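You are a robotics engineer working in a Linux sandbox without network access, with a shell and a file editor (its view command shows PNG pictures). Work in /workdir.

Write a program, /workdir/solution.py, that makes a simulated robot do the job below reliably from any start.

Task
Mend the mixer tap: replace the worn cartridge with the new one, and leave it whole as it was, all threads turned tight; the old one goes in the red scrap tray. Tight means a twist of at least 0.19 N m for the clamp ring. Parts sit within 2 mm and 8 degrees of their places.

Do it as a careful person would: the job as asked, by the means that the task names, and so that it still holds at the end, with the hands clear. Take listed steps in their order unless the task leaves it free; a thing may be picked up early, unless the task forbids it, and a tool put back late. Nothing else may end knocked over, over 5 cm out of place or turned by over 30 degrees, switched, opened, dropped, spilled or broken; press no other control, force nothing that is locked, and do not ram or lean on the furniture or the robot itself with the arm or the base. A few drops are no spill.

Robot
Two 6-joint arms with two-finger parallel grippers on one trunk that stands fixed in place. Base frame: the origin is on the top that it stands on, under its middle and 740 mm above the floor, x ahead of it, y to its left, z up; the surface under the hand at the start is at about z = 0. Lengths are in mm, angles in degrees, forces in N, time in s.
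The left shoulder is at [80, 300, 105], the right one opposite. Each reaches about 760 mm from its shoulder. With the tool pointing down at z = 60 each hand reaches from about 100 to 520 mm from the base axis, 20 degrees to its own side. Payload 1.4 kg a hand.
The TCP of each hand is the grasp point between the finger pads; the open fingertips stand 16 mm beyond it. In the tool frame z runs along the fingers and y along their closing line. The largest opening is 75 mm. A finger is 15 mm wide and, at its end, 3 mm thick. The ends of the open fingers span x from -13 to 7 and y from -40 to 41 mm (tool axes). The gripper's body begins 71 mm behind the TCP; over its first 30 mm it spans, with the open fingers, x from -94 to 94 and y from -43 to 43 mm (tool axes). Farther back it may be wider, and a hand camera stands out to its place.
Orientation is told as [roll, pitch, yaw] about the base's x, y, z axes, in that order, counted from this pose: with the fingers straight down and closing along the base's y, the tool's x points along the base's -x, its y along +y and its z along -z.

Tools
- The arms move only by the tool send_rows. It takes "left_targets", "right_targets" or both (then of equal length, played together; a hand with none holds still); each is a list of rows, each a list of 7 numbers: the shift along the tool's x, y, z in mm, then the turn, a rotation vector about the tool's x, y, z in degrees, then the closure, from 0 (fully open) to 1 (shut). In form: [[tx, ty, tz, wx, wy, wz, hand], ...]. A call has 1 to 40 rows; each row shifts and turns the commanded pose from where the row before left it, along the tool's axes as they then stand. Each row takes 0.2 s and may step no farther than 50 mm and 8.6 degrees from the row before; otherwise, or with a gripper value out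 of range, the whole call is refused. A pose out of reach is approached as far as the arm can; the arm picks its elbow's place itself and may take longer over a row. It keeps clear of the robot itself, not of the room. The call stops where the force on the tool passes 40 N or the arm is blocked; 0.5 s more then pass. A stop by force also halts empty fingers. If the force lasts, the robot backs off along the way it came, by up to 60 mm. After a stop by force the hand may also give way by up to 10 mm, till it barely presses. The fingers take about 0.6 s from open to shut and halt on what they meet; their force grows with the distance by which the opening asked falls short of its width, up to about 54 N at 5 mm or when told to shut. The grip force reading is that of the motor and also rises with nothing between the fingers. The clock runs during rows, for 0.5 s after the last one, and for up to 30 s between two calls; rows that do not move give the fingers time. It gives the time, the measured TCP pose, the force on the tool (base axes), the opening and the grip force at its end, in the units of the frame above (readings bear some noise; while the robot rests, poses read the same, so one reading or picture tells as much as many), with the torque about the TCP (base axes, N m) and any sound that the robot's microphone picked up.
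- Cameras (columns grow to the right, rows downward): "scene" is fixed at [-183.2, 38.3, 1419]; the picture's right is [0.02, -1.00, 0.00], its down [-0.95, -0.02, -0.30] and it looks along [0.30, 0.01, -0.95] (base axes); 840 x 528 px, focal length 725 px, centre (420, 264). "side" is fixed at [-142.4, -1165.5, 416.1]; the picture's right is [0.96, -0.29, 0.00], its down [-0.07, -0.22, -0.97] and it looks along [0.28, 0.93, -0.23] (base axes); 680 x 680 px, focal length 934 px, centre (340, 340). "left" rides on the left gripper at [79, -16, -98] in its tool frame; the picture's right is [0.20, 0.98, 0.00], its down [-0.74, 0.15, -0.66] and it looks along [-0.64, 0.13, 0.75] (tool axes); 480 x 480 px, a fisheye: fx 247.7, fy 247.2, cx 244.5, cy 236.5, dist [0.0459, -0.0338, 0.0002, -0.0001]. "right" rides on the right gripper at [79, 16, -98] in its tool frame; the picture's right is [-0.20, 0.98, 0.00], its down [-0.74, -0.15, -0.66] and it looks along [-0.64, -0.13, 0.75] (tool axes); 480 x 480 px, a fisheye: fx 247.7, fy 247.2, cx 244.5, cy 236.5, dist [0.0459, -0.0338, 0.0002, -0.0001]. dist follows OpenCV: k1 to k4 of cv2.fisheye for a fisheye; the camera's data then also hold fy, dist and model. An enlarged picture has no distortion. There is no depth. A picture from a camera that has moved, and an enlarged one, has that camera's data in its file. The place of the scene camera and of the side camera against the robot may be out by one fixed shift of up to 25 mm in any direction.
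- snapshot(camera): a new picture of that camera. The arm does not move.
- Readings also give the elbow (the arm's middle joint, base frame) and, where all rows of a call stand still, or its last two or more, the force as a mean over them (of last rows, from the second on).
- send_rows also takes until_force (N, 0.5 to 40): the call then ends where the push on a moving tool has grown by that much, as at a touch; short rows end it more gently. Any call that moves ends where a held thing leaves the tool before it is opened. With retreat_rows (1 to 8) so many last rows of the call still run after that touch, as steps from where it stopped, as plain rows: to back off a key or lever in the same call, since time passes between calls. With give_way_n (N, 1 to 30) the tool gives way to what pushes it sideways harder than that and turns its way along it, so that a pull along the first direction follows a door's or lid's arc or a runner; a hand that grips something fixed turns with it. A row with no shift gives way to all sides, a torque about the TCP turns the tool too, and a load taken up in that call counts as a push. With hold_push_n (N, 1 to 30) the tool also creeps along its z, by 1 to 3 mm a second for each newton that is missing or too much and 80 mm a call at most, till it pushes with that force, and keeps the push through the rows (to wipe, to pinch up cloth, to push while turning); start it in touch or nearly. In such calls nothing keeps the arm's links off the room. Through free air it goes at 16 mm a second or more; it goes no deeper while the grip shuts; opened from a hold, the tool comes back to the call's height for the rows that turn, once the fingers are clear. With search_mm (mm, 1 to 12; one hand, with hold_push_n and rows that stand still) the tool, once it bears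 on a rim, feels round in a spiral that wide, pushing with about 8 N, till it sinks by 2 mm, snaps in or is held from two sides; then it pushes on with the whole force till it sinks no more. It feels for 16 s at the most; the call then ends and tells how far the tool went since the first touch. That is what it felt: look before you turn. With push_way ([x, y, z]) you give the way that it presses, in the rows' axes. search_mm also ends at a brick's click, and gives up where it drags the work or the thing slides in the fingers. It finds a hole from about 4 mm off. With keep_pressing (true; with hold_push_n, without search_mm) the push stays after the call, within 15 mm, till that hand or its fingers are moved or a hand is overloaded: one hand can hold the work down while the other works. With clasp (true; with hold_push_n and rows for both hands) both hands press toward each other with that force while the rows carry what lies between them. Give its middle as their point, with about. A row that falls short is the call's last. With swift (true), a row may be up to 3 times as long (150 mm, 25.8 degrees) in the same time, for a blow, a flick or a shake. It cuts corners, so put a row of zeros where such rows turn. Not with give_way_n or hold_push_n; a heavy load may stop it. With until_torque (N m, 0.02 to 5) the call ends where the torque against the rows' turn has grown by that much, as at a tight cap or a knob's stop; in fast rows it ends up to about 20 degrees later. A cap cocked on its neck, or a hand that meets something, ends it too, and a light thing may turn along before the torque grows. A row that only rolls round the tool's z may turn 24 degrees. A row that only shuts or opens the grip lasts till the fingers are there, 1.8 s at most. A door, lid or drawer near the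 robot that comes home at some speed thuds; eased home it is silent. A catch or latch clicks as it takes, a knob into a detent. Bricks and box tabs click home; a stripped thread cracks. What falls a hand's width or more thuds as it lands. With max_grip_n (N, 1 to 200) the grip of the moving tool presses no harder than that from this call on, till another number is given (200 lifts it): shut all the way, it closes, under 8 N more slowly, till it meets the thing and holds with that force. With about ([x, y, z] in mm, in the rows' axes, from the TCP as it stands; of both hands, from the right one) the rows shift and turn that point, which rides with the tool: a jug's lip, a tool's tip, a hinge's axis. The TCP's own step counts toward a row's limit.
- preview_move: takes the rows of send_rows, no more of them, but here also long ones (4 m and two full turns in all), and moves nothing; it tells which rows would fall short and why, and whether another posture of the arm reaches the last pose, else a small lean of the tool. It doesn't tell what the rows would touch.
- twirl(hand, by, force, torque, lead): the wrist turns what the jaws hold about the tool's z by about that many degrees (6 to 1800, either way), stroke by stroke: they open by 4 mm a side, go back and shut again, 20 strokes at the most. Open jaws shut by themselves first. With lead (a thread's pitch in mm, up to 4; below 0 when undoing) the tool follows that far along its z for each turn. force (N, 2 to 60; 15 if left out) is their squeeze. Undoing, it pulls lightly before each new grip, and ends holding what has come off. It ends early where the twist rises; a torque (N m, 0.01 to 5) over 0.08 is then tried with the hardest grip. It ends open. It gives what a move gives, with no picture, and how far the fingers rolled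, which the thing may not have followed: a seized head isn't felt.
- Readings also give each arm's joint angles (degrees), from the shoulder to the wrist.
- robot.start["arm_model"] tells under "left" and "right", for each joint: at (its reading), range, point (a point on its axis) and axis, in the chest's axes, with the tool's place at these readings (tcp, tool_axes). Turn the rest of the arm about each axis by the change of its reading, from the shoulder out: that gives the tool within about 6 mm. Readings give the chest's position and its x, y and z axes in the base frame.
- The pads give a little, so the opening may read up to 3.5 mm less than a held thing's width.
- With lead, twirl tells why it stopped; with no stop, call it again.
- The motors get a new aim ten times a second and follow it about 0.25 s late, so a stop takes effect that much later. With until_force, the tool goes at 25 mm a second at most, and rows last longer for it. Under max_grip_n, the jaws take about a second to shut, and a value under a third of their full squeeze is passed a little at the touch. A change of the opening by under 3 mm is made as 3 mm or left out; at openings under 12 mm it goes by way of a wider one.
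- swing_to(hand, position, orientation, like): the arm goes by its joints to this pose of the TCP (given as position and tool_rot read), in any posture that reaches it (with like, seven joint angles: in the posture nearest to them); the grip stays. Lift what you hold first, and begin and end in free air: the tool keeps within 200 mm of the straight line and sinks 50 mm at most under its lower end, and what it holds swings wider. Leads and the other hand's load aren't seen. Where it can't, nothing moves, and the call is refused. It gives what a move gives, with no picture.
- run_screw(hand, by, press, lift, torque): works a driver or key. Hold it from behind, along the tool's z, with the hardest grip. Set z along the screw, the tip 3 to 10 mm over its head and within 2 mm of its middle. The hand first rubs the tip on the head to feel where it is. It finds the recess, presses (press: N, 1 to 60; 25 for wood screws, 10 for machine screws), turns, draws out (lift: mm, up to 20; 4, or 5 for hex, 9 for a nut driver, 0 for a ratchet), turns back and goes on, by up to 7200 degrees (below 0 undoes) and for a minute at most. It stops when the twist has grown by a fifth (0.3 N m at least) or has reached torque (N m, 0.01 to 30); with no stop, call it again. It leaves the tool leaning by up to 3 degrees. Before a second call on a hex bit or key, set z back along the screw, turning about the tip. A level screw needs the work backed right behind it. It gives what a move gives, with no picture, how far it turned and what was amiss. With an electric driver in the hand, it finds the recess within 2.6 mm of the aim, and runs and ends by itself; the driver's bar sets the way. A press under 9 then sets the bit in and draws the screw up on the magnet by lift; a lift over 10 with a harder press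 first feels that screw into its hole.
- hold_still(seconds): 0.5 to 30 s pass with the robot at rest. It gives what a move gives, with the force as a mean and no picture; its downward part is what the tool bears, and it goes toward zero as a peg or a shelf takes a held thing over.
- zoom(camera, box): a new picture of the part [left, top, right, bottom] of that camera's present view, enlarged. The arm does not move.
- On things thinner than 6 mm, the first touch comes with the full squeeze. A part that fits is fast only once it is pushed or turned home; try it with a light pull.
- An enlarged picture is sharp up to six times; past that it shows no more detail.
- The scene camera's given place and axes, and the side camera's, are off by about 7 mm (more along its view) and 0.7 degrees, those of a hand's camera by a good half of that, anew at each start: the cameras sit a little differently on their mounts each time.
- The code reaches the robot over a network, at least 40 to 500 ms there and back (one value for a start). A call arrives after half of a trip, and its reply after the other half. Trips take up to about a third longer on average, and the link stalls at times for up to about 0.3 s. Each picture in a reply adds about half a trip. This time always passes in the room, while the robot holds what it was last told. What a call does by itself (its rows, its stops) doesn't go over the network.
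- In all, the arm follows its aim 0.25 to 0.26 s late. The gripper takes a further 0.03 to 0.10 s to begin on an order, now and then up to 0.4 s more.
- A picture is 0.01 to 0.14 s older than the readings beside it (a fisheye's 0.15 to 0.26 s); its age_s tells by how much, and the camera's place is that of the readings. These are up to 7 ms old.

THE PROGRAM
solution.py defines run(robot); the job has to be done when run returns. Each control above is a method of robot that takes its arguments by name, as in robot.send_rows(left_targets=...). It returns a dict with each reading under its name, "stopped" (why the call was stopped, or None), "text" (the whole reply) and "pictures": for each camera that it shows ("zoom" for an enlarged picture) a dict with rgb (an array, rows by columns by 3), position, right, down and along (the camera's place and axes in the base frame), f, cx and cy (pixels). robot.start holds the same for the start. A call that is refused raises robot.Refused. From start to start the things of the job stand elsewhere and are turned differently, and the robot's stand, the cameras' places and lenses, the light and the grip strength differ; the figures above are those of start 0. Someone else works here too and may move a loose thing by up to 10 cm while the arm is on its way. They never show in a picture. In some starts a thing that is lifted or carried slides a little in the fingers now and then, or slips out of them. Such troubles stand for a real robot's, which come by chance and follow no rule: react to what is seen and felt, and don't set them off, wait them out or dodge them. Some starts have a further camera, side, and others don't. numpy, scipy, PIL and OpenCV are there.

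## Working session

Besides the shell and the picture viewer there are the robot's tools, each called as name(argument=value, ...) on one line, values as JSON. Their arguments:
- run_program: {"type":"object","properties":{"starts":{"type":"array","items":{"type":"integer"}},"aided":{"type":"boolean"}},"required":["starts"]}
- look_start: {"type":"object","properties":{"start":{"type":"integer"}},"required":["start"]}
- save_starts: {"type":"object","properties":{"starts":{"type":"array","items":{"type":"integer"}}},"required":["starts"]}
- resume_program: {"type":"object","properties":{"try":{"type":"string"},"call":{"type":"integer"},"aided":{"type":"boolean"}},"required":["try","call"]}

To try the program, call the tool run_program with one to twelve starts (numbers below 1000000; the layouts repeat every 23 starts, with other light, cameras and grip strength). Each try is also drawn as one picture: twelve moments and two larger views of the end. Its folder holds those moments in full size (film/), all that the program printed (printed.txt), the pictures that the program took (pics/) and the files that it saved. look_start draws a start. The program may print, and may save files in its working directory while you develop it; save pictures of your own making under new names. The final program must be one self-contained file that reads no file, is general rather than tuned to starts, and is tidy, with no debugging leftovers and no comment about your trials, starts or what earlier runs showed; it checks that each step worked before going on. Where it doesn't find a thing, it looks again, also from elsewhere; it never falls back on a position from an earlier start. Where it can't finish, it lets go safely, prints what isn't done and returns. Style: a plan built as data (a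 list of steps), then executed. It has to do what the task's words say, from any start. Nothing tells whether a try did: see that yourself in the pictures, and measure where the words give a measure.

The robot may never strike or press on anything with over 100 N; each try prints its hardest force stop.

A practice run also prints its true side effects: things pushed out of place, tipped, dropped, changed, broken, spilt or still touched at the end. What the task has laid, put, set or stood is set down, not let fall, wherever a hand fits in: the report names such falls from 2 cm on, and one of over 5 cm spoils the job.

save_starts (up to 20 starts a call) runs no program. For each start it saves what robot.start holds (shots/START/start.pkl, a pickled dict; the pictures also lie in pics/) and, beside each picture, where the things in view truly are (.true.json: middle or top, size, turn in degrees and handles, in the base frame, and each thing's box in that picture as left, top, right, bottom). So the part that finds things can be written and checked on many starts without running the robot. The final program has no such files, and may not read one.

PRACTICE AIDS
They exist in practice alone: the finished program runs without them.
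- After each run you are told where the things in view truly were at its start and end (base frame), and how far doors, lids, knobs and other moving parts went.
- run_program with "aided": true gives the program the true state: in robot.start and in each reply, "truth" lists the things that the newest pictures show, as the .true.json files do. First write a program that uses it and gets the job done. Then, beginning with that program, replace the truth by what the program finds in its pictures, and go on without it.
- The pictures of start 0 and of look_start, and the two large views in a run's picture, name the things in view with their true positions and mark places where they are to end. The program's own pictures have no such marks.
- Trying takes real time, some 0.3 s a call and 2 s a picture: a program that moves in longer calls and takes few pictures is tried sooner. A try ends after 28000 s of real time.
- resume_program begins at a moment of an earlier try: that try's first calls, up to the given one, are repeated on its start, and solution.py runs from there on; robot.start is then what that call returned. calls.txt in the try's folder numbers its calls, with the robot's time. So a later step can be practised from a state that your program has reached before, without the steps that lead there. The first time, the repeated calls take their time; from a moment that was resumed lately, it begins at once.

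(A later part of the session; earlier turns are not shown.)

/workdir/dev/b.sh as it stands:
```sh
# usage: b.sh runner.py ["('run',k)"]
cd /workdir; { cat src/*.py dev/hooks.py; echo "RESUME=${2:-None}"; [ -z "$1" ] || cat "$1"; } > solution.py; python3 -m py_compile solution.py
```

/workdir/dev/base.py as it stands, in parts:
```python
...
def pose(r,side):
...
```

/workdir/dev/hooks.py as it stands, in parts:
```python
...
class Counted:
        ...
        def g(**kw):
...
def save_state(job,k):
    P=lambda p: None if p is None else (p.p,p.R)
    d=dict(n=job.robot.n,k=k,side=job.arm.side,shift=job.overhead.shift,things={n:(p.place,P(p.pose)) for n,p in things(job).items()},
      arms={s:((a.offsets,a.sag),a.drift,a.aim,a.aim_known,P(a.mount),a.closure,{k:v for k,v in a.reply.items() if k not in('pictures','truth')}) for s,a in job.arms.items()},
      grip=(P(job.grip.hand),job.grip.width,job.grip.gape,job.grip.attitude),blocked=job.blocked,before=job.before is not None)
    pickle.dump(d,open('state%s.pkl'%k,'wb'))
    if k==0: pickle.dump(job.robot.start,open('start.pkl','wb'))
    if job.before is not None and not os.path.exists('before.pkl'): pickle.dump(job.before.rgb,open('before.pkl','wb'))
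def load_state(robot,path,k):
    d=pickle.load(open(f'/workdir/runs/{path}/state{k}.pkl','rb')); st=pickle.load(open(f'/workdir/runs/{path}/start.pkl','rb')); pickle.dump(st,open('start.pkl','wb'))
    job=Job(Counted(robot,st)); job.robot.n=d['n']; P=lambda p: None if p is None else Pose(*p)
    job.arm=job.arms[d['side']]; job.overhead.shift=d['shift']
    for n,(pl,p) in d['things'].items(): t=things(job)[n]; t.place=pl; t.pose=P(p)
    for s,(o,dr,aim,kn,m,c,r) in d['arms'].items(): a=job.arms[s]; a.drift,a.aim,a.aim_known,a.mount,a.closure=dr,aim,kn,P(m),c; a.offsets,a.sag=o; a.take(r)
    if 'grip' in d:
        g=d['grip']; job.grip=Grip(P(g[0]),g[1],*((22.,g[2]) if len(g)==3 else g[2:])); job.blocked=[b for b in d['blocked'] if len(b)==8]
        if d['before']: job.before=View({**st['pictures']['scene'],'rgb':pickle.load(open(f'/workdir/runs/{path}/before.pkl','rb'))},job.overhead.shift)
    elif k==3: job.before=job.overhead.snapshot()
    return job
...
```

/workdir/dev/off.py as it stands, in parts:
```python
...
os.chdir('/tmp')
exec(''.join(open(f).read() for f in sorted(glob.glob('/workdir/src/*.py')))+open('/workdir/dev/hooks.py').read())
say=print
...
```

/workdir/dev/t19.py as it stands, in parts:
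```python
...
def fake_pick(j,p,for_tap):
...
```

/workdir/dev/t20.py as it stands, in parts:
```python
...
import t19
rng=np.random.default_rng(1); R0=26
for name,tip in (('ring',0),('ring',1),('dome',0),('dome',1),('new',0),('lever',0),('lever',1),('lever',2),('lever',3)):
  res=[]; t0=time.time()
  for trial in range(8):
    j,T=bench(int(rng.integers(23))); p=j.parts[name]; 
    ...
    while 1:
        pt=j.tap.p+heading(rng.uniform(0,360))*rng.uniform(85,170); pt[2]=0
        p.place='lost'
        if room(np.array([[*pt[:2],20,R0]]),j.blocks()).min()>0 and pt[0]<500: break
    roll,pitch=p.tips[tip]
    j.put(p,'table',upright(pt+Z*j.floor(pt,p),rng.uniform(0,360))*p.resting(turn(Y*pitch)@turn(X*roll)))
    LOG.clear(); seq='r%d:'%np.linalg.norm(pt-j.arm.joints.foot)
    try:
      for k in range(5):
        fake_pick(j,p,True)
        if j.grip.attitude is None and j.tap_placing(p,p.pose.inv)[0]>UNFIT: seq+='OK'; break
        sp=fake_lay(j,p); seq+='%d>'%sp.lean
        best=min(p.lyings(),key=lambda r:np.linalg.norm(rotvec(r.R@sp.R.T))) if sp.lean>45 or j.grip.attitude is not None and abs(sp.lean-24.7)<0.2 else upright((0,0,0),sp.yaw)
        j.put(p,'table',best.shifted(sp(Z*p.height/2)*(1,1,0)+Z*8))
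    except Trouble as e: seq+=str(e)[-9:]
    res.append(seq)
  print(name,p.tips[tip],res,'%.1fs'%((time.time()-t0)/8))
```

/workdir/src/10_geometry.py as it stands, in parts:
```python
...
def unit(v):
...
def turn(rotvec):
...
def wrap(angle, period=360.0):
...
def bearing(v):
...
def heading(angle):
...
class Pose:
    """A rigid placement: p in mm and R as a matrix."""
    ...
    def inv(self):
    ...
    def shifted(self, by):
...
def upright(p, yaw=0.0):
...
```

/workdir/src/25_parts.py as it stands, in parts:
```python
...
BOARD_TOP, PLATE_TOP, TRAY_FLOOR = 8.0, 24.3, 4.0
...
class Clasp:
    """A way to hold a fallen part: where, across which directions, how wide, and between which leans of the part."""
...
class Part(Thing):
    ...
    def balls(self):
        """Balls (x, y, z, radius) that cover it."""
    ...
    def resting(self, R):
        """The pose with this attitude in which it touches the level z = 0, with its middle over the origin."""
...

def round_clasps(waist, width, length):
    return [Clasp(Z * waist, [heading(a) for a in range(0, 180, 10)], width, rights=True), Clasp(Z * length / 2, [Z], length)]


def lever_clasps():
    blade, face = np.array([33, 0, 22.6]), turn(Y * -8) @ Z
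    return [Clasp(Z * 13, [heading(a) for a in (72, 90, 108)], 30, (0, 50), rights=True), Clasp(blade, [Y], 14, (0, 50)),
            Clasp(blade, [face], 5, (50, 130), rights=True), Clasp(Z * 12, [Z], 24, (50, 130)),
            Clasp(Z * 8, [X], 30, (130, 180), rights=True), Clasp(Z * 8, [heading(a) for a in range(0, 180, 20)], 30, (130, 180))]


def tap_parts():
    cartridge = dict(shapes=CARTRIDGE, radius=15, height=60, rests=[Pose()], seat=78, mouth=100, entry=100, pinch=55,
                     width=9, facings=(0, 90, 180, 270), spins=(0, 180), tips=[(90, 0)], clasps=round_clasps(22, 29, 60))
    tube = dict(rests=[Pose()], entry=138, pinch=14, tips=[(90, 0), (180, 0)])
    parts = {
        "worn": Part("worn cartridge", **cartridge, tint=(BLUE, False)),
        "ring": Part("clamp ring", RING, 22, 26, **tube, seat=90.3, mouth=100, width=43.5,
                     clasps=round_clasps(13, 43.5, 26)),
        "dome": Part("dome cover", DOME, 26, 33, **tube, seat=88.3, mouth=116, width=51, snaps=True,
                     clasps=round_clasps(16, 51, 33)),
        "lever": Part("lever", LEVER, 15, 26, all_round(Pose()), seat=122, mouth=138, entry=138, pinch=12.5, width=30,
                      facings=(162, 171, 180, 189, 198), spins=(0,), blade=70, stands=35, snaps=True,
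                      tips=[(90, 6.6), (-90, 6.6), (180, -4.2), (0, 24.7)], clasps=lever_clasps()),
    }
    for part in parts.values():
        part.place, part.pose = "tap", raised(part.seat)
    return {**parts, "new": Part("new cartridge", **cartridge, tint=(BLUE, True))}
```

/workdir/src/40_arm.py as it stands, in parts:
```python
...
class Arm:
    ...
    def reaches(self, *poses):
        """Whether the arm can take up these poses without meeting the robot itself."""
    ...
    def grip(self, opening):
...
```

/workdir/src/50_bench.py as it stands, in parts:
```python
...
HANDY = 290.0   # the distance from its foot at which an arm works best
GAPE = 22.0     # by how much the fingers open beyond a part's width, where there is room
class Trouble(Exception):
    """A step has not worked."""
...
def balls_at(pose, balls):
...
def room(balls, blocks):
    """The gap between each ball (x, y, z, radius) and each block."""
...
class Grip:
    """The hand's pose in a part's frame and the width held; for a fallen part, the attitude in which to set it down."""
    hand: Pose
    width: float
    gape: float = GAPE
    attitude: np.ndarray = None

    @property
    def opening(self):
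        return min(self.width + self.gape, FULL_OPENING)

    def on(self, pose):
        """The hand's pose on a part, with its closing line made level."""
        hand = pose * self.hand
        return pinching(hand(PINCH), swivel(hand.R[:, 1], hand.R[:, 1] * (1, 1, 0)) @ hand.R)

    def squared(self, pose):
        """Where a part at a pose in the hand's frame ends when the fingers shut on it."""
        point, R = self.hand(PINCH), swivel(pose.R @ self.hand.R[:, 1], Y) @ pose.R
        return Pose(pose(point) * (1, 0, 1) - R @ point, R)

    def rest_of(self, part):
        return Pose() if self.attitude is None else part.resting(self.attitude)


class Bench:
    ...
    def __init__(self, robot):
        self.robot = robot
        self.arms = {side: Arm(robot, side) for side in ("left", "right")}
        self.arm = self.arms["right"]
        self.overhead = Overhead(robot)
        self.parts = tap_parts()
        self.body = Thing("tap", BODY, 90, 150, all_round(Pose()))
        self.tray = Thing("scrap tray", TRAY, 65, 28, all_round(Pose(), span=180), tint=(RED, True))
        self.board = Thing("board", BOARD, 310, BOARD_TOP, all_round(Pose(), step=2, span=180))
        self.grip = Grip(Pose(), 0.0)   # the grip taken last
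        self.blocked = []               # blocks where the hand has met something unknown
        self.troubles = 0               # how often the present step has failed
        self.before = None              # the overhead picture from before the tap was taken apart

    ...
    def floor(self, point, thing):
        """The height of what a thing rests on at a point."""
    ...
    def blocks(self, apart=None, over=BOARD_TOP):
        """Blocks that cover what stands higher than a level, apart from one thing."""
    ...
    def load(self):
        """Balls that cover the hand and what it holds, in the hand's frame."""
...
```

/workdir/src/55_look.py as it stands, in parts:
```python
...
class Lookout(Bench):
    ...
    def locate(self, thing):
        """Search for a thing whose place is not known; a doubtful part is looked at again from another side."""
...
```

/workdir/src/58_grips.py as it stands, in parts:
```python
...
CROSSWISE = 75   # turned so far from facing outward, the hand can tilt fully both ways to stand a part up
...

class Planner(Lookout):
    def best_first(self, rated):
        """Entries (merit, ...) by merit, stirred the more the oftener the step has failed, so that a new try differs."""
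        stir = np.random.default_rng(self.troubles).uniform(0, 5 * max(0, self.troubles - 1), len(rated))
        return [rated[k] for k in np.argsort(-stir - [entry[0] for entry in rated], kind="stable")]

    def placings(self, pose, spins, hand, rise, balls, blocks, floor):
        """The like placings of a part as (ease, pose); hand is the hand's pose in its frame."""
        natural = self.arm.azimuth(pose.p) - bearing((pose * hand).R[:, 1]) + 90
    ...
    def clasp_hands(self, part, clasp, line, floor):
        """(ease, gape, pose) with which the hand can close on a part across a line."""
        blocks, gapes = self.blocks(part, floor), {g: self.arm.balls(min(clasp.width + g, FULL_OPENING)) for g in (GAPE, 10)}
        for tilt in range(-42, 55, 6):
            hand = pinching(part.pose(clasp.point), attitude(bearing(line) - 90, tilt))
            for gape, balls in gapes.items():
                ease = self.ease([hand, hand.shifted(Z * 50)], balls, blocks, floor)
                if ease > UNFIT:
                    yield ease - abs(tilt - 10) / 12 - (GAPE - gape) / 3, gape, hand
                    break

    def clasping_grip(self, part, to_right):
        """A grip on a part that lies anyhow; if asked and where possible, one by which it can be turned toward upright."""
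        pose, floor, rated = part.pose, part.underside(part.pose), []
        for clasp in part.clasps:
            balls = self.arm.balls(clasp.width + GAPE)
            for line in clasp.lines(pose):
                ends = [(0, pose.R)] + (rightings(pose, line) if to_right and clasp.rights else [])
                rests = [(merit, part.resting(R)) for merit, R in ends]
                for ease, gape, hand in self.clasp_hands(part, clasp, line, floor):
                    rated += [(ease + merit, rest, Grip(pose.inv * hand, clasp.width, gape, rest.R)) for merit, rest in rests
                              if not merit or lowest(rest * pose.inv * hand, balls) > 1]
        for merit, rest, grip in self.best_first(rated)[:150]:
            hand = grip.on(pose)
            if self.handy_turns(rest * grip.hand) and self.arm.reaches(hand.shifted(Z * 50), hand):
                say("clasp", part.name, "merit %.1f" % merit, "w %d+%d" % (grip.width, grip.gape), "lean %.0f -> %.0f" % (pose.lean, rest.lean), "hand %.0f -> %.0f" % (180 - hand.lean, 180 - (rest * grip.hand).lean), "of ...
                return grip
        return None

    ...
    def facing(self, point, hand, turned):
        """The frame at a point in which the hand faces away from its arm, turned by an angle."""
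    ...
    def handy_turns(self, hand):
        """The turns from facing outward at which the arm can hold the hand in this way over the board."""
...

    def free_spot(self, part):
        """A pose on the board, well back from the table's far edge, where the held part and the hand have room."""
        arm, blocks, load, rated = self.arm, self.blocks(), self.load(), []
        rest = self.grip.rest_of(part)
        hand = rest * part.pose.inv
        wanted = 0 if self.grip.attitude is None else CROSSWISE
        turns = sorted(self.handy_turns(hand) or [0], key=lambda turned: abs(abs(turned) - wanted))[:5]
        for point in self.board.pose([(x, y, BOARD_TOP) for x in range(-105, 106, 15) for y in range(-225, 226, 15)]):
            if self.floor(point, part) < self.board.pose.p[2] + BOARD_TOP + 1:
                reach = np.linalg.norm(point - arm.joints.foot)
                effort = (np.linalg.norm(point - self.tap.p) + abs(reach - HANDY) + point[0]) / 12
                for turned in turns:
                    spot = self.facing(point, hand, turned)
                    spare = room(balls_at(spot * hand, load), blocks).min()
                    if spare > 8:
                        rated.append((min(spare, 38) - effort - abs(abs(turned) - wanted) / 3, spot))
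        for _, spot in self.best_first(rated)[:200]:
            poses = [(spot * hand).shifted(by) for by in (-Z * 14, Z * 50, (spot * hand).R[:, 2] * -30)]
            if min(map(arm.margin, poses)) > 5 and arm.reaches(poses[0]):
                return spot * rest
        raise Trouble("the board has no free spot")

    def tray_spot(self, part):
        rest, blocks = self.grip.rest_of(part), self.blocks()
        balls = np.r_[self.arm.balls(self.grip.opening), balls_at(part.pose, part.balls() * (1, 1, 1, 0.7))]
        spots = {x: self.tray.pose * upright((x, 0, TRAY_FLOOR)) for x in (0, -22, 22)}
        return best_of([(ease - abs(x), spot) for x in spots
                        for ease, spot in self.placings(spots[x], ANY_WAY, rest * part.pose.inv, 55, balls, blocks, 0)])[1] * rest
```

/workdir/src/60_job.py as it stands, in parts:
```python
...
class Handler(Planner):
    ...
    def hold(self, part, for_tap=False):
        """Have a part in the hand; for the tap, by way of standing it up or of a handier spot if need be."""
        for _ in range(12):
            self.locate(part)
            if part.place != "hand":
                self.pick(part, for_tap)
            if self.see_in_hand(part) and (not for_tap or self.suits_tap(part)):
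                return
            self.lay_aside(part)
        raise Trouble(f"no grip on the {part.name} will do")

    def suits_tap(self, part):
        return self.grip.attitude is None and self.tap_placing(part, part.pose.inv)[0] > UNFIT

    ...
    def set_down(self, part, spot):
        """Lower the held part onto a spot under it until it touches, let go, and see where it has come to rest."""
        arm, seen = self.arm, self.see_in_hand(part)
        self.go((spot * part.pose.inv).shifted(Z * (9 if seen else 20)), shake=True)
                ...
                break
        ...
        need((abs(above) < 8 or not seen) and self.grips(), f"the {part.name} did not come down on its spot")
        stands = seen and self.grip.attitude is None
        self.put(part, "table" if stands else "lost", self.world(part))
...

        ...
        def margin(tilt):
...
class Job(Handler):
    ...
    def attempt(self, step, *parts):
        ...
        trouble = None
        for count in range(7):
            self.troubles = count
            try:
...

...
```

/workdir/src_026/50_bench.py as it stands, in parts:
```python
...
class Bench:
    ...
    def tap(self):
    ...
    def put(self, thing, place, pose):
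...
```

```bash
cd /workdir && python3 - <<'EOF'
def sub(path, pairs):
    s=open(path).read()
    for a,b in pairs:
        assert s.count(a)==1,(path,a,s.count(a))
        s=s.replace(a,b)
    open(path,'w').write(s)
sub('/workdir/src/58_grips.py',[
('''        wanted = 0 if self.grip.attitude is None else CROSSWISE
        turns = sorted(self.handy_turns(hand) or [0], key=lambda turned: abs(abs(turned) - wanted))[:5]
''','''        turns = sorted((awkwardness(part, rest, hand, turned), turned) for turned in self.handy_turns(hand) or [0])[:5]
'''),
('''                for turned in turns:''','''                for awkward, turned in turns:'''),
('''effort - abs(abs(turned) - wanted) / 3, spot''','''effort - awkward / 3, spot'''),
('''self.best_first(rated)[:200]:''','''self.best_first(rated):'''),
('''class Planner(''','''def awkwardness(part, rest, hand, turned):
    """By how many degrees the next grip misses its best turn, if a part is set down in a rest by a hand turned so far."""
    lines = [line for clasp in part.clasps if clasp.rights and rest.lean > 45 for line in clasp.lines(rest)]
    if not lines:
        return abs(turned)
    line = max(lines, key=lambda line: line @ hand.R[:, 1])
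    return abs(abs(wrap(turned + bearing(line) - bearing(hand.R[:, 1]), 180)) - CROSSWISE)


class Planner('''),
])
sub('/workdir/dev/t20.py',[("""        if room(np.array([[*pt[:2],20,R0]]),j.blocks()).min()>0 and pt[0]<500: break
    roll,pitch=p.tips[tip]
    j.put(p,'table',upright(pt+Z*j.floor(pt,p),rng.uniform(0,360))*p.resting(turn(Y*pitch)@turn(X*roll)))
""","""        roll,pitch=p.tips[tip]
        ps=upright(pt+Z*j.floor(pt,p),rng.uniform(0,360))*p.resting(turn(Y*pitch)@turn(X*roll))
        if 0<room(balls_at(ps,p.balls()),j.blocks(None,j.floor(pt,p))).min()<(12 if trial%2 else 99) and pt[0]<500: break
    j.put(p,'table',ps)
"""),("rng.uniform(85,170)","rng.uniform(40,190)"),("range(5)","range(7)"),("range(8)","range(12)")])
EOF
timeout 570 python3 -u dev/t20.py
```

```text
ring (90, 0) ['r332:89>89>89>89>89>89>89>', 'r286:24>OK', 'r320:18>OK', 'r256:89>24>OK', 'r418:89>6>OK', 'r441:89>24>OK', 'r431:18>OK', 'r226:89>24>OK', 'r156:89>6>OK', 'r301:89>24>OK', 'r251:89>18>OK', 'r452:18>OK'] 1.8s
ring (180, 0) ['r316:90>90>OK', 'r385:95>18>OK', 'r417:90>90>89>24>OK', 'r303:95>OK', 'r424:90>24>OK', 'r312:90>24>OK', 'r228:90>OK', 'r345:180>24>OK', 'r297:90>24>OK', 'r344:180>90>24>OK', 'r181:89>24>OK', 'r294:180>89>18>OK'] 3.0s
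dome (90, 0) ['r246:0>OK', 'r226:89>6>OK', 'r388:89>89>89>89>89>89>89>', 'r364:89>24>OK', 'r236:89>24>OK', 'r220:12>OK', 'r219:89>89>24>OK', 'r434:6>OK', 'r258:89>24>OK', 'r307:89>24>OK', 'r198:24>OK', 'r180:18>OK'] 1.5s
dome (180, 0) ['r316:90>24>OK', 'r373:90>90>89>24>OK', 'r295:89>24>OK', 'r406:89>24>OK', 'r399:89>24>OK', 'r436:95>OK', 'r460:90>OK', 'r273:90>24>OK', 'r293:90>24>OK', 'r288:89>24>OK', 'r287:95>24>OK', 'r209:90>90>24>OK'] 3.4s
new (90, 0) ['r261:89>12>OK', 'r296: of reach', 'r376:89>12>OK', 'r395:24>OK', 'r360:89>0>OK', 'r280:89>24>OK', 'r315:89>89>89>89>89>89>89>', 'r254:89>18>OK', 'r251:24>OK', 'r285: of reach', 'r426:18>OK', 'r198:89>12>OK'] 1.1s
lever (90, 6.6) ['r149:24>0>0>0>0>0>0>', 'r339:18>0>0>0>0>0>0>', 'r390:18>0>0>0>0>0>0>', 'r397:18>0>0>0>0>0>0>', 'r285:18>0>0>0>0>0>0>', 'r399:free spot', 'r407:18>0>0>0>0>0>0>', 'r426:24>OK', 'r345:18>OK', 'r228:18>OK', 'r422:18>OK', 'r347:89>18>0>0>0>0>0>'] 3.9s
lever (-90, 6.6) ['r182:89>18>0>0>0>0>0>', 'r411:18>0>0>0>0>0>0>', 'r340:18>0>0>0>0>0>0>', 'r329:18>0>0>0>0>0>0>', 'r183:18>0>0>0>0>0>0>', 'r351:18>0>0>0>0>0>0>', 'r270:18>OK', 'r386:18>0>0>0>0>0>0>', 'r401:18>OK', 'r411:18>OK', 'r223:18>OK', 'r326:18>0>0>0>0>0>0>'] 4.9s
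lever (180, -4.2) ['r361:175>94>18>OK', 'r337:175>94>18>OK', 'r465:175>94>18>0>0>0>0>', 'r325:175>94>18>0>0>0>0>', 'r227: of reach', 'r318:175>94>18>0>0>0>0>', 'r291:94>18>0>0>0>0>0>', 'r250:175>175>99>18>0>0>0>', 'r372:175>94>18>OK', 'r148:94>18>0>0>0>0>0>', 'r148:94>18>0>0>0>0>0>', 'r243:94>18>0>0>0>0>0>'] 5.0s
lever (0, 24.7) ['r196:0>OK', 'r444:24>OK', 'r281:OK', 'r348: of reach', 'r395:24>0>OK', 'r368:0>OK', 'r183:OK', 'r311:0>OK', 'r427:0>0>0>0>0>0>0>', 'r439:OK', 'r384:0>OK', 'r318:24>0>0>0>0>0>0>'] 1.6s
```

```bash
cd /workdir && python3 - <<'EOF'
def sub(path, pairs):
    s=open(path).read()
    for a,b in pairs:
        assert s.count(a)==1,(path,a,s.count(a))
        s=s.replace(a,b)
    open(path,'w').write(s)
sub('/workdir/src/58_grips.py',[
('''    lines = [line for clasp in part.clasps if clasp.rights and rest.lean > 45 for line in clasp.lines(rest)]
    if not lines:
        return abs(turned)
    line = max(lines, key=lambda line: line @ hand.R[:, 1])
    return abs(abs(wrap(turned + bearing(line) - bearing(hand.R[:, 1]), 180)) - CROSSWISE)
''','''    own = bearing(hand.R[:, 1])
    if rest.lean < 45:
        return abs(wrap(turned + (rest.yaw - 90 - own if part.blade else 0)))
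    lines = [line for clasp in part.clasps if clasp.rights for line in clasp.lines(rest)]
    line = max(lines, key=lambda line: line @ hand.R[:, 1], default=hand.R[:, 1])
    return abs(abs(wrap(turned + bearing(line) - own, 180)) - CROSSWISE)
'''),
])
s=open('/workdir/dev/t20.py').read()
s=s.replace("    res.append(seq)","""    res.append(seq)
    if not seq.endswith('OK'):
        print('  FAIL',name,seq,'at',j.tap.inv(p0(Z*p.height/2)).round(),'axis',(j.tap.inv*p0).R[:,2].round(1),'x',(j.tap.inv*p0).R[:,0].round(1),'now',p.pose.p.round(),'tap',j.tap.p.round(),'tray',j.tray.pose.p.round()); print(*LOG[-2:],sep='\\n')""").replace("    LOG.clear();","    p0=ps; LOG.clear();").replace("print(name,p.tips[tip],res,","print(name,p.tips[tip],[r.count('>') for r in res],")
open('/workdir/dev/t20.py','w').write(s)
EOF
timeout 570 python3 -u dev/t20.py
```

```text
  FAIL ring r332:89>89>89>89>89>89>89> at [-38.  48.  46.] axis [0.8 0.6 0. ] x [-0.6  0.8  0. ] now [202. -49.  30.] tap [ 314. -167.    8.] tray [ 352. -405.    8.]
clasp clamp ring merit 13.5 w 26+22 lean 90 -> 90 hand 12 -> 12 of 28
clasp clamp ring merit 13.5 w 26+22 lean 90 -> 90 hand 12 -> 12 of 28
ring (90, 0) [7, 1, 1, 2, 2, 2, 1, 2, 2, 2, 2, 1] 1.8s
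ring (180, 0) [2, 2, 4, 1, 2, 2, 1, 2, 2, 3, 2, 3] 3.3s
  FAIL dome r388:89>89>89>89>89>89>89> at [ -77. -159.   26.] axis [-0.5 -0.9  0. ] x [ 0.9 -0.5  0. ] now [185. -34.  34.] tap [ 308. -152.    8.] tray [ 334. -408.    8.]
clasp dome cover merit 13.4 w 33+22 lean 90 -> 90 hand 12 -> 12 of 30
clasp dome cover merit 13.4 w 33+22 lean 90 -> 90 hand 12 -> 12 of 30
dome (90, 0) [1, 2, 7, 2, 2, 1, 3, 1, 2, 2, 1, 1] 1.6s
dome (180, 0) [2, 4, 2, 2, 2, 1, 1, 2, 2, 2, 2, 3] 3.4s
  FAIL new r296: of reach at [ 58. -43.  39.] axis [-1.   0.2  0. ] x [-0.2 -1.   0. ] now [ 306. -169.   47.] tap [ 377. -239.    8.] tray [ 377. -436.    8.]

  FAIL new r315:89>89>89>89>89>89>89> at [ 19. -51.  39.] axis [-0.9 -0.4  0. ] x [ 0.4 -0.9  0. ] now [185. -34.  23.] tap [312. -55.   8.] tray [ 298. -319.    5.]
clasp new cartridge merit 13.4 w 60+22 lean 90 -> 90 hand 12 -> 12 of 15
clasp new cartridge merit 13.4 w 60+22 lean 90 -> 90 hand 12 -> 12 of 15
  FAIL new r285: of reach at [-126.   99.   15.] axis [-0.6 -0.8  0. ] x [ 0.8 -0.6  0. ] now [ 318. -340.   23.] tap [ 270. -183.    8.] tray [ 331. -406.    8.]

new (90, 0) [2, 0, 2, 1, 2, 2, 7, 2, 1, 0, 1, 2] 1.1s
  FAIL lever r399:free spot at [-114.   24.   15.] axis [ 0.9 -0.4  0. ] x [ 0.4  0.9 -0.1] now [-40. -18.  10.] tap [ 296. -117.    8.] tray [ 362. -341.    8.]
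clasp lever merit 39.3 w 5+22 lean 90 -> 18 hand 6 -> 71 of 30
lever (90, 6.6) [2, 2, 2, 2, 2, 0, 2, 1, 1, 1, 1, 3] 1.2s
lever (-90, 6.6) [3, 2, 2, 1, 2, 1, 1, 1, 1, 1, 1, 1] 0.9s
  FAIL lever r227: of reach at [82. 49. 12.] axis [-0.   0.1 -1. ] x [-0.3  1.   0.1] now [ 285. -264.   33.] tap [ 377. -239.    8.] tray [ 377. -436.    8.]

lever (180, -4.2) [3, 3, 4, 4, 0, 4, 3, 5, 3, 3, 3, 3] 3.2s
  FAIL lever r348: of reach at [-40.  31.  42.] axis [0.4 0.2 0.9] x [ 0.8  0.3 -0.4] now [ 413. -279.   39.] tap [ 377. -239.    8.] tray [ 377. -436.    8.]

lever (0, 24.7) [1, 1, 0, 0, 1, 1, 0, 1, 1, 0, 1, 1] 0.5s
```

```bash
cd /workdir && python3 - <<'EOF'
def sub(path, pairs):
    s=open(path).read()
    for a,b in pairs:
        assert s.count(a)==1,(path,a,s.count(a))
        s=s.replace(a,b)
    open(path,'w').write(s)
sub('/workdir/src/25_parts.py',[
('''def round_clasps(waist, width, length):
    return [Clasp(Z * waist, [heading(a) for a in range(0, 180, 10)], width, rights=True), Clasp(Z * length / 2, [Z], length)]
''','''def round_clasps(length, waist, *others):
    """By the waist and by other sections, each given as (height, width), and from end to end."""
    across = [heading(a) for a in range(0, 180, 10)]
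    sections = [Clasp(Z * height, across, width, rights=(height, width) == waist) for height, width in (waist, *others)]
    return sections + [Clasp(Z * length / 2, [Z], length)]
'''),
('''tips=[(90, 0)], clasps=round_clasps(22, 29, 60))''','''tips=[(90, 0)],
                     clasps=round_clasps(60, (22, 29), (8, 29), (53, 10.5)))'''),
('round_clasps(13, 43.5, 26)','round_clasps(26, (13, 43.5))'),
('round_clasps(16, 51, 33)','round_clasps(33, (16, 51))'),
('''Clasp(blade, [Y], 14, (0, 50)),
''','''
            Clasp(blade, [Y], 14, (0, 50)), Clasp(blade + (17, 0, 2.4), [Y], 14, (0, 50)),
'''),
('''rights=True), 
''','''rights=True),
'''),
])
sub('/workdir/src/50_bench.py',[
('''for a fallen part, the attitude in which to set it down."""''','''for a fallen part, the attitudes in which it may be set down."""'''),
('''    attitude: np.ndarray = None
''','''    attitudes: tuple = ()
'''),
('''    def rest_of(self, part):
        return Pose() if self.attitude is None else part.resting(self.attitude)
''','''    def rests_of(self, part):
        return [part.resting(R) for R in self.attitudes] or [Pose()]
'''),
])
s=open('/workdir/src/58_grips.py').read()
a=s.index('    def free_spot'); b=s.index('    def tray_spot')
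s=s[:a]+'''    def spots(self, part, rest):
        """(merit, pose) on the board, well back from the table's far edge, where the held part has room in a rest."""
        foot, blocks, hand, rated = self.arm.joints.foot, self.blocks(), rest * part.pose.inv, []
        next_hand = [(*unit(rest.R[:, 2] * (1, 1, 0) + Z) * out, radius) for out, radius in ((90, 40), (170, 60))]
        balls = np.r_[balls_at(hand, self.load()), next_hand]
        turns = sorted((awkwardness(part, rest, hand, turned), turned) for turned in self.handy_turns(hand) or [0])[:5]
        for point in self.board.pose([(x, y, BOARD_TOP) for x in range(-105, 106, 15) for y in range(-225, 226, 15)]):
            if self.floor(point, part) < self.board.pose.p[2] + BOARD_TOP + 1:
                effort = np.linalg.norm(point - self.tap.p) + abs(np.linalg.norm(point - foot) - HANDY) + point[0]
                for awkward, turned in turns:
                    spot = self.facing(point, hand, turned)
                    spare = room(balls_at(spot, balls), blocks).min()
                    if spare > 8:
                        rated.append((min(spare, 38) - effort / 12 - awkward / 3, spot * rest))
        return rated

    def free_spot(self, part):
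        for rest in self.grip.rests_of(part):
            for _, spot in self.best_first(self.spots(part, rest)):
                hand = spot * part.pose.inv
                poses = [hand.shifted(by) for by in (-Z * 14, Z * 50, hand.R[:, 2] * -30)]
                if all(self.arm.margin(pose) > 4 for pose in poses) and self.arm.reaches(poses[0]):
                    return spot
        raise Trouble("the board has no free spot")

'''+s[b:]
open('/workdir/src/58_grips.py','w').write(s)
sub('/workdir/src/58_grips.py',[
("Grip(pose.inv * hand, clasp.width, gape, rest.R)) for merit, rest in rests\n                              if not merit","Grip(pose.inv * hand, clasp.width, gape, (rest.R, pose.R)))\n                              for merit, rest in rests if not merit"),
("if self.handy_turns(rest * grip.hand) and","if len(self.handy_turns(rest * grip.hand)) > 1 and"),
("self.grip.rest_of(part), self.blocks()","self.grip.rests_of(part)[-1], self.blocks()"),
("yield ease - abs(tilt - 10) / 12 - (GAPE - gape) / 3, gape, hand","yield ease - abs(tilt - 10) / 12 - (GAPE - gape) / 3 + 3 * clasp.rights, gape, hand"),
])
sub('/workdir/src/60_job.py',[
("return self.grip.attitude is None and","return not self.grip.attitudes and"),
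("seen and self.grip.attitude is None","seen and not self.grip.attitudes"),
('''        for _ in range(12):
            self.locate(part)
            if part.place != "hand":''','''        for count in range(12):
            self.tries = max(self.tries, count - 2)
            self.locate(part)
            if part.place != "hand":'''),
("self.troubles = count","self.tries = count"),
])
sub('/workdir/src/50_bench.py',[("self.troubles = 0               # how often the present step has failed","self.tries = 0                  # how often the present step has been tried in vain")])
sub('/workdir/src/58_grips.py',[("np.random.default_rng(self.troubles).uniform(0, 5 * max(0, self.troubles - 1), len(rated))","np.random.default_rng(self.tries).uniform(0, np.clip(6 * self.tries - 6, 0, 24), len(rated))")])
sub('/workdir/dev/hooks.py',[("job.grip.gape,job.grip.attitude)","job.grip.gape,job.grip.attitudes)"),("(22.,g[2])","(22.,() if g[2] is None else (g[2],))")])
sub('/workdir/dev/t20.py',[("j.grip.attitude is None and","not j.grip.attitudes and"),("j.grip.attitude is not None and","j.grip.attitudes and"),("        fake_pick(j,p,True)","        j.tries=max(0,k-2); fake_pick(j,p,True)"),("default_rng(1)","default_rng(2)")])
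EOF
timeout 570 python3 -u dev/t20.py
```

```text
  FAIL ring r382: of reach at [-42. -36.  46.] axis [-1.   0.3  0. ] x [-0.3 -1.   0. ] now [336. -44.  54.] tap [305. -83.   8.] tray [ 368. -332.    8.]

ring (90, 0) [1, 0, 1, 2, 2, 1, 1, 2, 1, 2, 2, 2] 1.2s
ring (180, 0) [2, 2, 1, 3, 1, 3, 1, 3, 3, 2, 2, 2] 3.7s
dome (90, 0) [2, 2, 1, 1, 2, 1, 2, 2, 1, 2, 2, 2] 1.4s
dome (180, 0) [1, 2, 2, 4, 2, 2, 3, 2, 3, 1, 2, 1] 4.8s
new (90, 0) [1, 1, 1, 1, 2, 2, 2, 2, 2, 1, 2, 1] 1.6s
  FAIL lever r336: of reach at [-33.  47.  39.] axis [ 0.5 -0.8  0. ] x [ 0.8  0.5 -0.1] now [ 401. -305.   47.] tap [ 377. -239.    8.] tray [ 377. -436.    8.]

lever (90, 6.6) [1, 2, 2, 2, 1, 2, 2, 2, 0, 2, 3, 1] 1.4s
  FAIL lever r315: of reach at [-31. -36.  39.] axis [-1.  -0.2  0. ] x [-0.2  1.  -0.1] now [ 311. -130.   47.] tap [ 314. -167.    8.] tray [ 352. -405.    8.]

lever (-90, 6.6) [1, 1, 2, 1, 3, 1, 2, 1, 1, 0, 1, 1] 1.1s
lever (180, -4.2) [2, 2, 2, 2, 3, 2, 3, 3, 3, 4, 4, 3] 3.7s
  FAIL lever r327: of reach at [  9. -44.  42.] axis [0.4 0.1 0.9] x [ 0.9  0.3 -0.4] now [268. -42.  39.] tap [312. -55.   8.] tray [ 298. -319.    5.]

  FAIL lever r128: of reach at [109.  92.  18.] axis [0.3 0.2 0.9] x [ 0.7  0.5 -0.4] now [ 174. -229.   14.] tap [ 275. -137.    8.] tray [ 204. -432.    8.]

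lever (0, 24.7) [1, 0, 1, 1, 1, 1, 0, 1, 1, 0, 1, 0] 0.8s
```

```bash
cd /workdir
sh dev/b.sh ""
```

```text
(no output)
```

run_program(starts=[1,3,16,19,14,0], aided=true)

```text
start 1: the program ran to its end; ended at 1138 s after 535 calls; force stops 0; side effects: none; picture: runs/029_start1/film.png
truly, at the start (base frame, mm): mixer tap body middle [288.0, -99.0, 58.0], turned -113.0 degrees; new cartridge middle [250.0, -369.0, 38.0], turned 150.0 degrees; dome cover middle [313.0, -110.0, 113.0], turned -113.0 degrees; tap lever middle [288.0, -99.0, 146.0], turned -113.0 degrees; scrap top [332.0, -273.0, 12.0], turned 170.0 degrees; red scrap tray middle [332.0, -273.0, 22.0], turned 170.0 degrees; mixer tap board middle [337.0, -162.0, 12.0], turned -90.0 degrees; mixer tap leaflet middle [613.0, 204.0, 133.0], turned -92.0 degrees; green t-shirt middle [361.0, -652.0, 32.0], its own corners (two of the hem, then the upper outer ends) [[365.0, -731.0, 1.0], [357.0, -659.0, 1.0], [459.0, -603.0, 1.0], [284.0, -707.0, 1.0]], the middle of its top edge [383.0, -568.0, 5.0], 20% lying open
truly, at the end (base frame, mm): mixer tap body middle [277.0, -117.0, 58.0], turned -113.0 degrees; new cartridge middle [303.0, -128.0, 116.0], turned -114.0 degrees; dome cover middle [302.0, -128.0, 113.0], turned -129.0 degrees; tap lever middle [277.0, -117.0, 146.0], turned -114.0 degrees; worn cartridge middle [339.0, -273.0, 42.0], turned -175.0 degrees; scrap top [335.0, -273.0, 12.0], turned 170.0 degrees; mixer tap leaflet middle [613.0, 204.0, 133.0], turned -92.0 degrees; green t-shirt middle [361.0, -652.0, 32.0], its own corners (two of the hem, then the upper outer ends) [[365.0, -731.0, 1.0], [357.0, -659.0, 1.0], [459.0, -603.0,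 1.0], [284.0, -707.0, 1.0]], the middle of its top edge [383.0, -568.0, 5.0], 20% lying open
truly, parts that move: fold-out airer turns from 0 (shut) to 90 (open) degrees: 0 at the start, 0 to 0 on the way, 0 at the end
The tap is mended and the worn cartridge is in the scrap tray.

start 3: the program ran to its end; ended at 996 s after 562 calls; force stops 0; side effects: none; picture: runs/029_start3/film.png
truly, at the start (base frame, mm): mixer tap body middle [234.0, -146.0, 58.0], turned -60.0 degrees; new cartridge middle [260.0, -344.0, 38.0], turned 84.0 degrees; dome cover middle [257.0, -132.0, 113.0], turned -60.0 degrees; tap lever middle [234.0, -146.0, 146.0], turned -60.0 degrees; scrap top [371.0, -378.0, 12.0], turned -83.0 degrees; red scrap tray middle [371.0, -378.0, 22.0], turned -83.0 degrees; mixer tap board middle [309.0, -189.0, 12.0], turned -83.0 degrees; mixer tap leaflet middle [607.0, 167.0, 133.0], turned -89.0 degrees; green t-shirt middle [361.0, -702.0, 32.0], its own corners (two of the hem, then the upper outer ends) [[365.0, -781.0, 1.0], [357.0, -709.0, 1.0], [459.0, -653.0, 1.0], [284.0, -757.0, 1.0]], the middle of its top edge [383.0, -618.0, 5.0], 20% lying open
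truly, at the end (base frame, mm): mixer tap body middle [228.0, -152.0, 58.0], turned -61.0 degrees; new cartridge middle [252.0, -138.0, 116.0], turned 120.0 degrees; dome cover middle [252.0, -138.0, 113.0], turned -60.0 degrees; tap lever middle [228.0, -152.0, 146.0], turned -60.0 degrees; worn cartridge middle [375.0, -380.0, 42.0], turned -98.0 degrees; scrap top [372.0, -379.0, 12.0], turned -83.0 degrees; mixer tap leaflet middle [607.0, 167.0, 133.0], turned -89.0 degrees; green t-shirt middle [361.0, -702.0, 32.0], its own corners (two of the hem, then the upper outer ends) [[365.0, -781.0, 1.0], [357.0, -709.0, 1.0], [459.0, -653.0, 1.0], [284.0, -757.0, 1.0]], the middle of its top edge [383.0, -618.0, 5.0], 20% lying open
TROUBLE 3_0 stopped in row 13 (right hand): the held thing left the tool
TROUBLE 12_0 a pose is out of reach
The tap is mended and the worn cartridge is in the scrap tray.

start 16: the program ran to its end; ended at 947 s after 544 calls; force stops 0; side effects: none; picture: runs/029_start16/film.png
truly, at the start (base frame, mm): mixer tap body middle [302.0, -81.0, 58.0], turned -21.0 degrees; new cartridge middle [435.0, -189.0, 38.0], turned -18.0 degrees; dome cover middle [312.0, -55.0, 113.0], turned -21.0 degrees; tap lever middle [302.0, -81.0, 146.0], turned -21.0 degrees; scrap top [299.0, -318.0, 10.0], turned 40.0 degrees; mixer tap leaflet middle [354.0, 364.0, 133.0], turned -46.0 degrees; red scrap tray middle [298.0, -319.0, 19.0], turned 40.0 degrees; mixer tap board middle [373.0, -138.0, 12.0], turned -48.0 degrees; water purifier board middle [311.0, -85.0, -168.0], turned -45.0 degrees; green t-shirt middle [751.0, -453.0, 32.0], its own corners (two of the hem, then the upper outer ends) [[811.0, -506.0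, 1.0], [754.0, -461.0, 1.0], [786.0, -349.0, 1.0], [736.0, -547.0, 1.0]], the middle of its top edge [708.0, -378.0, 5.0], 20% lying open
truly, at the end (base frame, mm): mixer tap body middle [294.0, -90.0, 58.0], turned -21.0 degrees; new cartridge middle [305.0, -65.0, 116.0], turned -22.0 degrees; dome cover middle [305.0, -65.0, 113.0], turned 39.0 degrees; tap lever middle [294.0, -90.0, 146.0], turned -22.0 degrees; worn cartridge middle [304.0, -322.0, 40.0], turned -96.0 degrees; scrap top [298.0, -319.0, 9.0], turned 40.0 degrees; mixer tap leaflet middle [354.0, 364.0, 133.0], turned -46.0 degrees; mixer tap board middle [374.0, -138.0, 12.0], turned -48.0 degrees
TROUBLE 5_0 the tap is not where it was
The tap is mended and the worn cartridge is in the scrap tray.

start 19: the program ran to its end; ended at 2280 s after 1524 calls; force stops 0; side effects: none; picture: runs/029_start19/film.png
truly, at the start (base frame, mm): mixer tap body middle [324.0, -114.0, 58.0], turned -68.0 degrees; new cartridge middle [115.0, -155.0, 30.0], turned 33.0 degrees; dome cover middle [350.0, -104.0, 113.0], turned -68.0 degrees; tap lever middle [325.0, -114.0, 146.0], turned -68.0 degrees; scrap top [370.0, -315.0, 12.0], turned -90.0 degrees; red scrap tray middle [370.0, -315.0, 22.0], turned -90.0 degrees; mixer tap board middle [330.0, -120.0, 12.0], turned -90.0 degrees; mixer tap leaflet middle [625.0, 253.0, 133.0], turned -89.0 degrees; green t-shirt middle [361.0, -602.0, 32.0], its own corners (two of the hem, then the upper outer ends) [[365.0, -681.0, 1.0], [357.0, -609.0, 1.0], [459.0, -553.0, 1.0], [284.0, -657.0, 1.0]], the middle of its top edge [383.0, -518.0, 5.0], 20% lying open
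truly, at the end (base frame, mm): mixer tap body middle [324.0, -114.0, 58.0], turned -68.0 degrees; new cartridge middle [349.0, -104.0, 116.0], turned -68.0 degrees; dome cover middle [350.0, -103.0, 113.0], turned -66.0 degrees; tap lever middle [236.0, -213.0, 23.0], turned -53.0 degrees; worn cartridge middle [377.0, -317.0, 42.0], turned -90.0 degrees; scrap top [373.0, -315.0, 12.0], turned -90.0 degrees; mixer tap leaflet middle [625.0, 253.0, 133.0], turned -89.0 degrees; green t-shirt middle [361.0, -602.0, 32.0], its own corners (two of the hem, then the upper outer ends) [[365.0, -681.0, 1.0], [357.0, -609.0, 1.0], [459.0, -553.0, 1.0], [284.0, -657.0, 1.0]], the middle of its top edge [383.0, -518.0, 5.0], 20% lying open; mixer tap board middle [330.0, -120.0, 12.0], turned -90.0 degrees
TROUBLE 5_0 the tap is not where it was
TROUBLE 12_0 the lever did not come down on its spot
TROUBLE 12_1 the lever did not come down on its spot
Could not put the lever on: stopped in row 4 (right hand): the force on the tool changed by as much as was asked; the commanded pose now lies on the row's line, as far along as the tool got.
Not done: put the lever on; move the hand clear.

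start 14: the program ran to its end; ended at 1016 s after 535 calls; force stops 0; side effects: none; picture: runs/029_start14/film.png
truly, at the start (base frame, mm): mixer tap body middle [280.0, -112.0, 58.0], turned -121.0 degrees; new cartridge middle [377.0, -257.0, 38.0], turned -74.0 degrees; dome cover middle [303.0, -126.0, 113.0], turned -121.0 degrees; tap lever middle [280.0, -112.0, 146.0], turned -121.0 degrees; scrap top [261.0, -417.0, 12.0], turned 14.0 degrees; mixer tap board middle [333.0, -196.0, 12.0], turned -89.0 degrees; red scrap tray middle [261.0, -417.0, 22.0], turned 14.0 degrees; mixer tap leaflet middle [636.0, 165.0, 133.0], turned -90.0 degrees; green t-shirt middle [361.0, -702.0, 32.0], its own corners (two of the hem, then the upper outer ends) [[365.0, -781.0, 1.0], [357.0, -709.0, 1.0], [459.0, -653.0, 1.0], [284.0, -757.0, 1.0]], the middle of its top edge [383.0, -618.0, 5.0], 20% lying open
truly, at the end (base frame, mm): mixer tap body middle [282.0, -116.0, 58.0], turned -119.0 degrees; dome cover middle [306.0, -129.0, 113.0], turned -118.0 degrees; tap lever middle [282.0, -116.0, 146.0], turned -119.0 degrees; worn cartridge middle [264.0, -421.0, 42.0], turned 148.0 degrees; scrap top [262.0, -417.0, 12.0], turned 13.0 degrees; mixer tap leaflet middle [636.0, 165.0, 133.0], turned -90.0 degrees; red scrap tray middle [262.0, -417.0, 22.0], turned 13.0 degrees; green t-shirt middle [361.0, -702.0, 32.0], its own corners (two of the hem, then the upper outer ends) [[365.0, -781.0, 1.0], [357.0, -709.0, 1.0], [459.0, -653.0, 1.0], [284.0, -757.0, 1.0]], the middle of its top edge [383.0, -618.0, 5.0], 20% lying open
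truly, parts that move: fold-out airer turns from 0 (shut) to 90 (open) degrees: 0 at the start, 0 to 0 on the way, 0 at the end
The tap is mended and the worn cartridge is in the scrap tray.

start 0: the program ran to its end; ended at 1842 s after 779 calls; force stops 0; side effects: none; picture: runs/029_start0/film.png
truly, at the start (base frame, mm): mixer tap body middle [343.0, -104.0, 58.0], turned -99.0 degrees; new cartridge middle [141.0, -197.0, 30.0], turned 145.0 degrees; dome cover middle [370.0, -108.0, 113.0], turned -99.0 degrees; tap lever middle [343.0, -104.0, 146.0], turned -99.0 degrees; scrap top [331.0, -265.0, 12.0], turned 91.0 degrees; red scrap tray middle [331.0, -265.0, 22.0], turned 91.0 degrees; mixer tap board middle [330.0, -120.0, 12.0], turned -90.0 degrees; mixer tap leaflet middle [639.0, 257.0, 133.0], turned -90.0 degrees; green t-shirt middle [361.0, -602.0, 32.0], its own corners (two of the hem, then the upper outer ends) [[365.0, -681.0, 1.0], [357.0, -609.0, 1.0], [459.0, -553.0, 1.0], [284.0, -657.0, 1.0]], the middle of its top edge [383.0, -518.0, 5.0], 20% lying open
truly, at the end (base frame, mm): mixer tap body middle [344.0, -104.0, 58.0], turned -99.0 degrees; new cartridge middle [371.0, -108.0, 116.0], turned -100.0 degrees; dome cover middle [371.0, -108.0, 113.0], turned -99.0 degrees; tap lever middle [311.0, -202.0, 37.0], turned -77.0 degrees; worn cartridge middle [336.0, -269.0, 42.0], turned -89.0 degrees; scrap top [334.0, -268.0, 12.0], turned 91.0 degrees; mixer tap leaflet middle [639.0, 257.0, 133.0], turned -90.0 degrees; green t-shirt middle [361.0, -602.0, 32.0], its own corners (two of the hem, then the upper outer ends) [[365.0, -681.0, 1.0], [357.0, -609.0, 1.0], [459.0, -553.0, 1.0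], [284.0, -657.0, 1.0]], the middle of its top edge [383.0, -518.0, 5.0], 20% lying open; mixer tap board middle [330.0, -120.0, 12.0], turned -90.0 degrees
TROUBLE 9_0 the clamp ring is not where it was
TROUBLE 12_0 stopped in row 8 (right hand): the held thing left the tool;
TROUBLE 12_1 stopped in row 9 (right hand): the held thing left the tool;
Could not put the lever on: the lever is out of reach.
Not done: put the lever on; move the hand clear.
```

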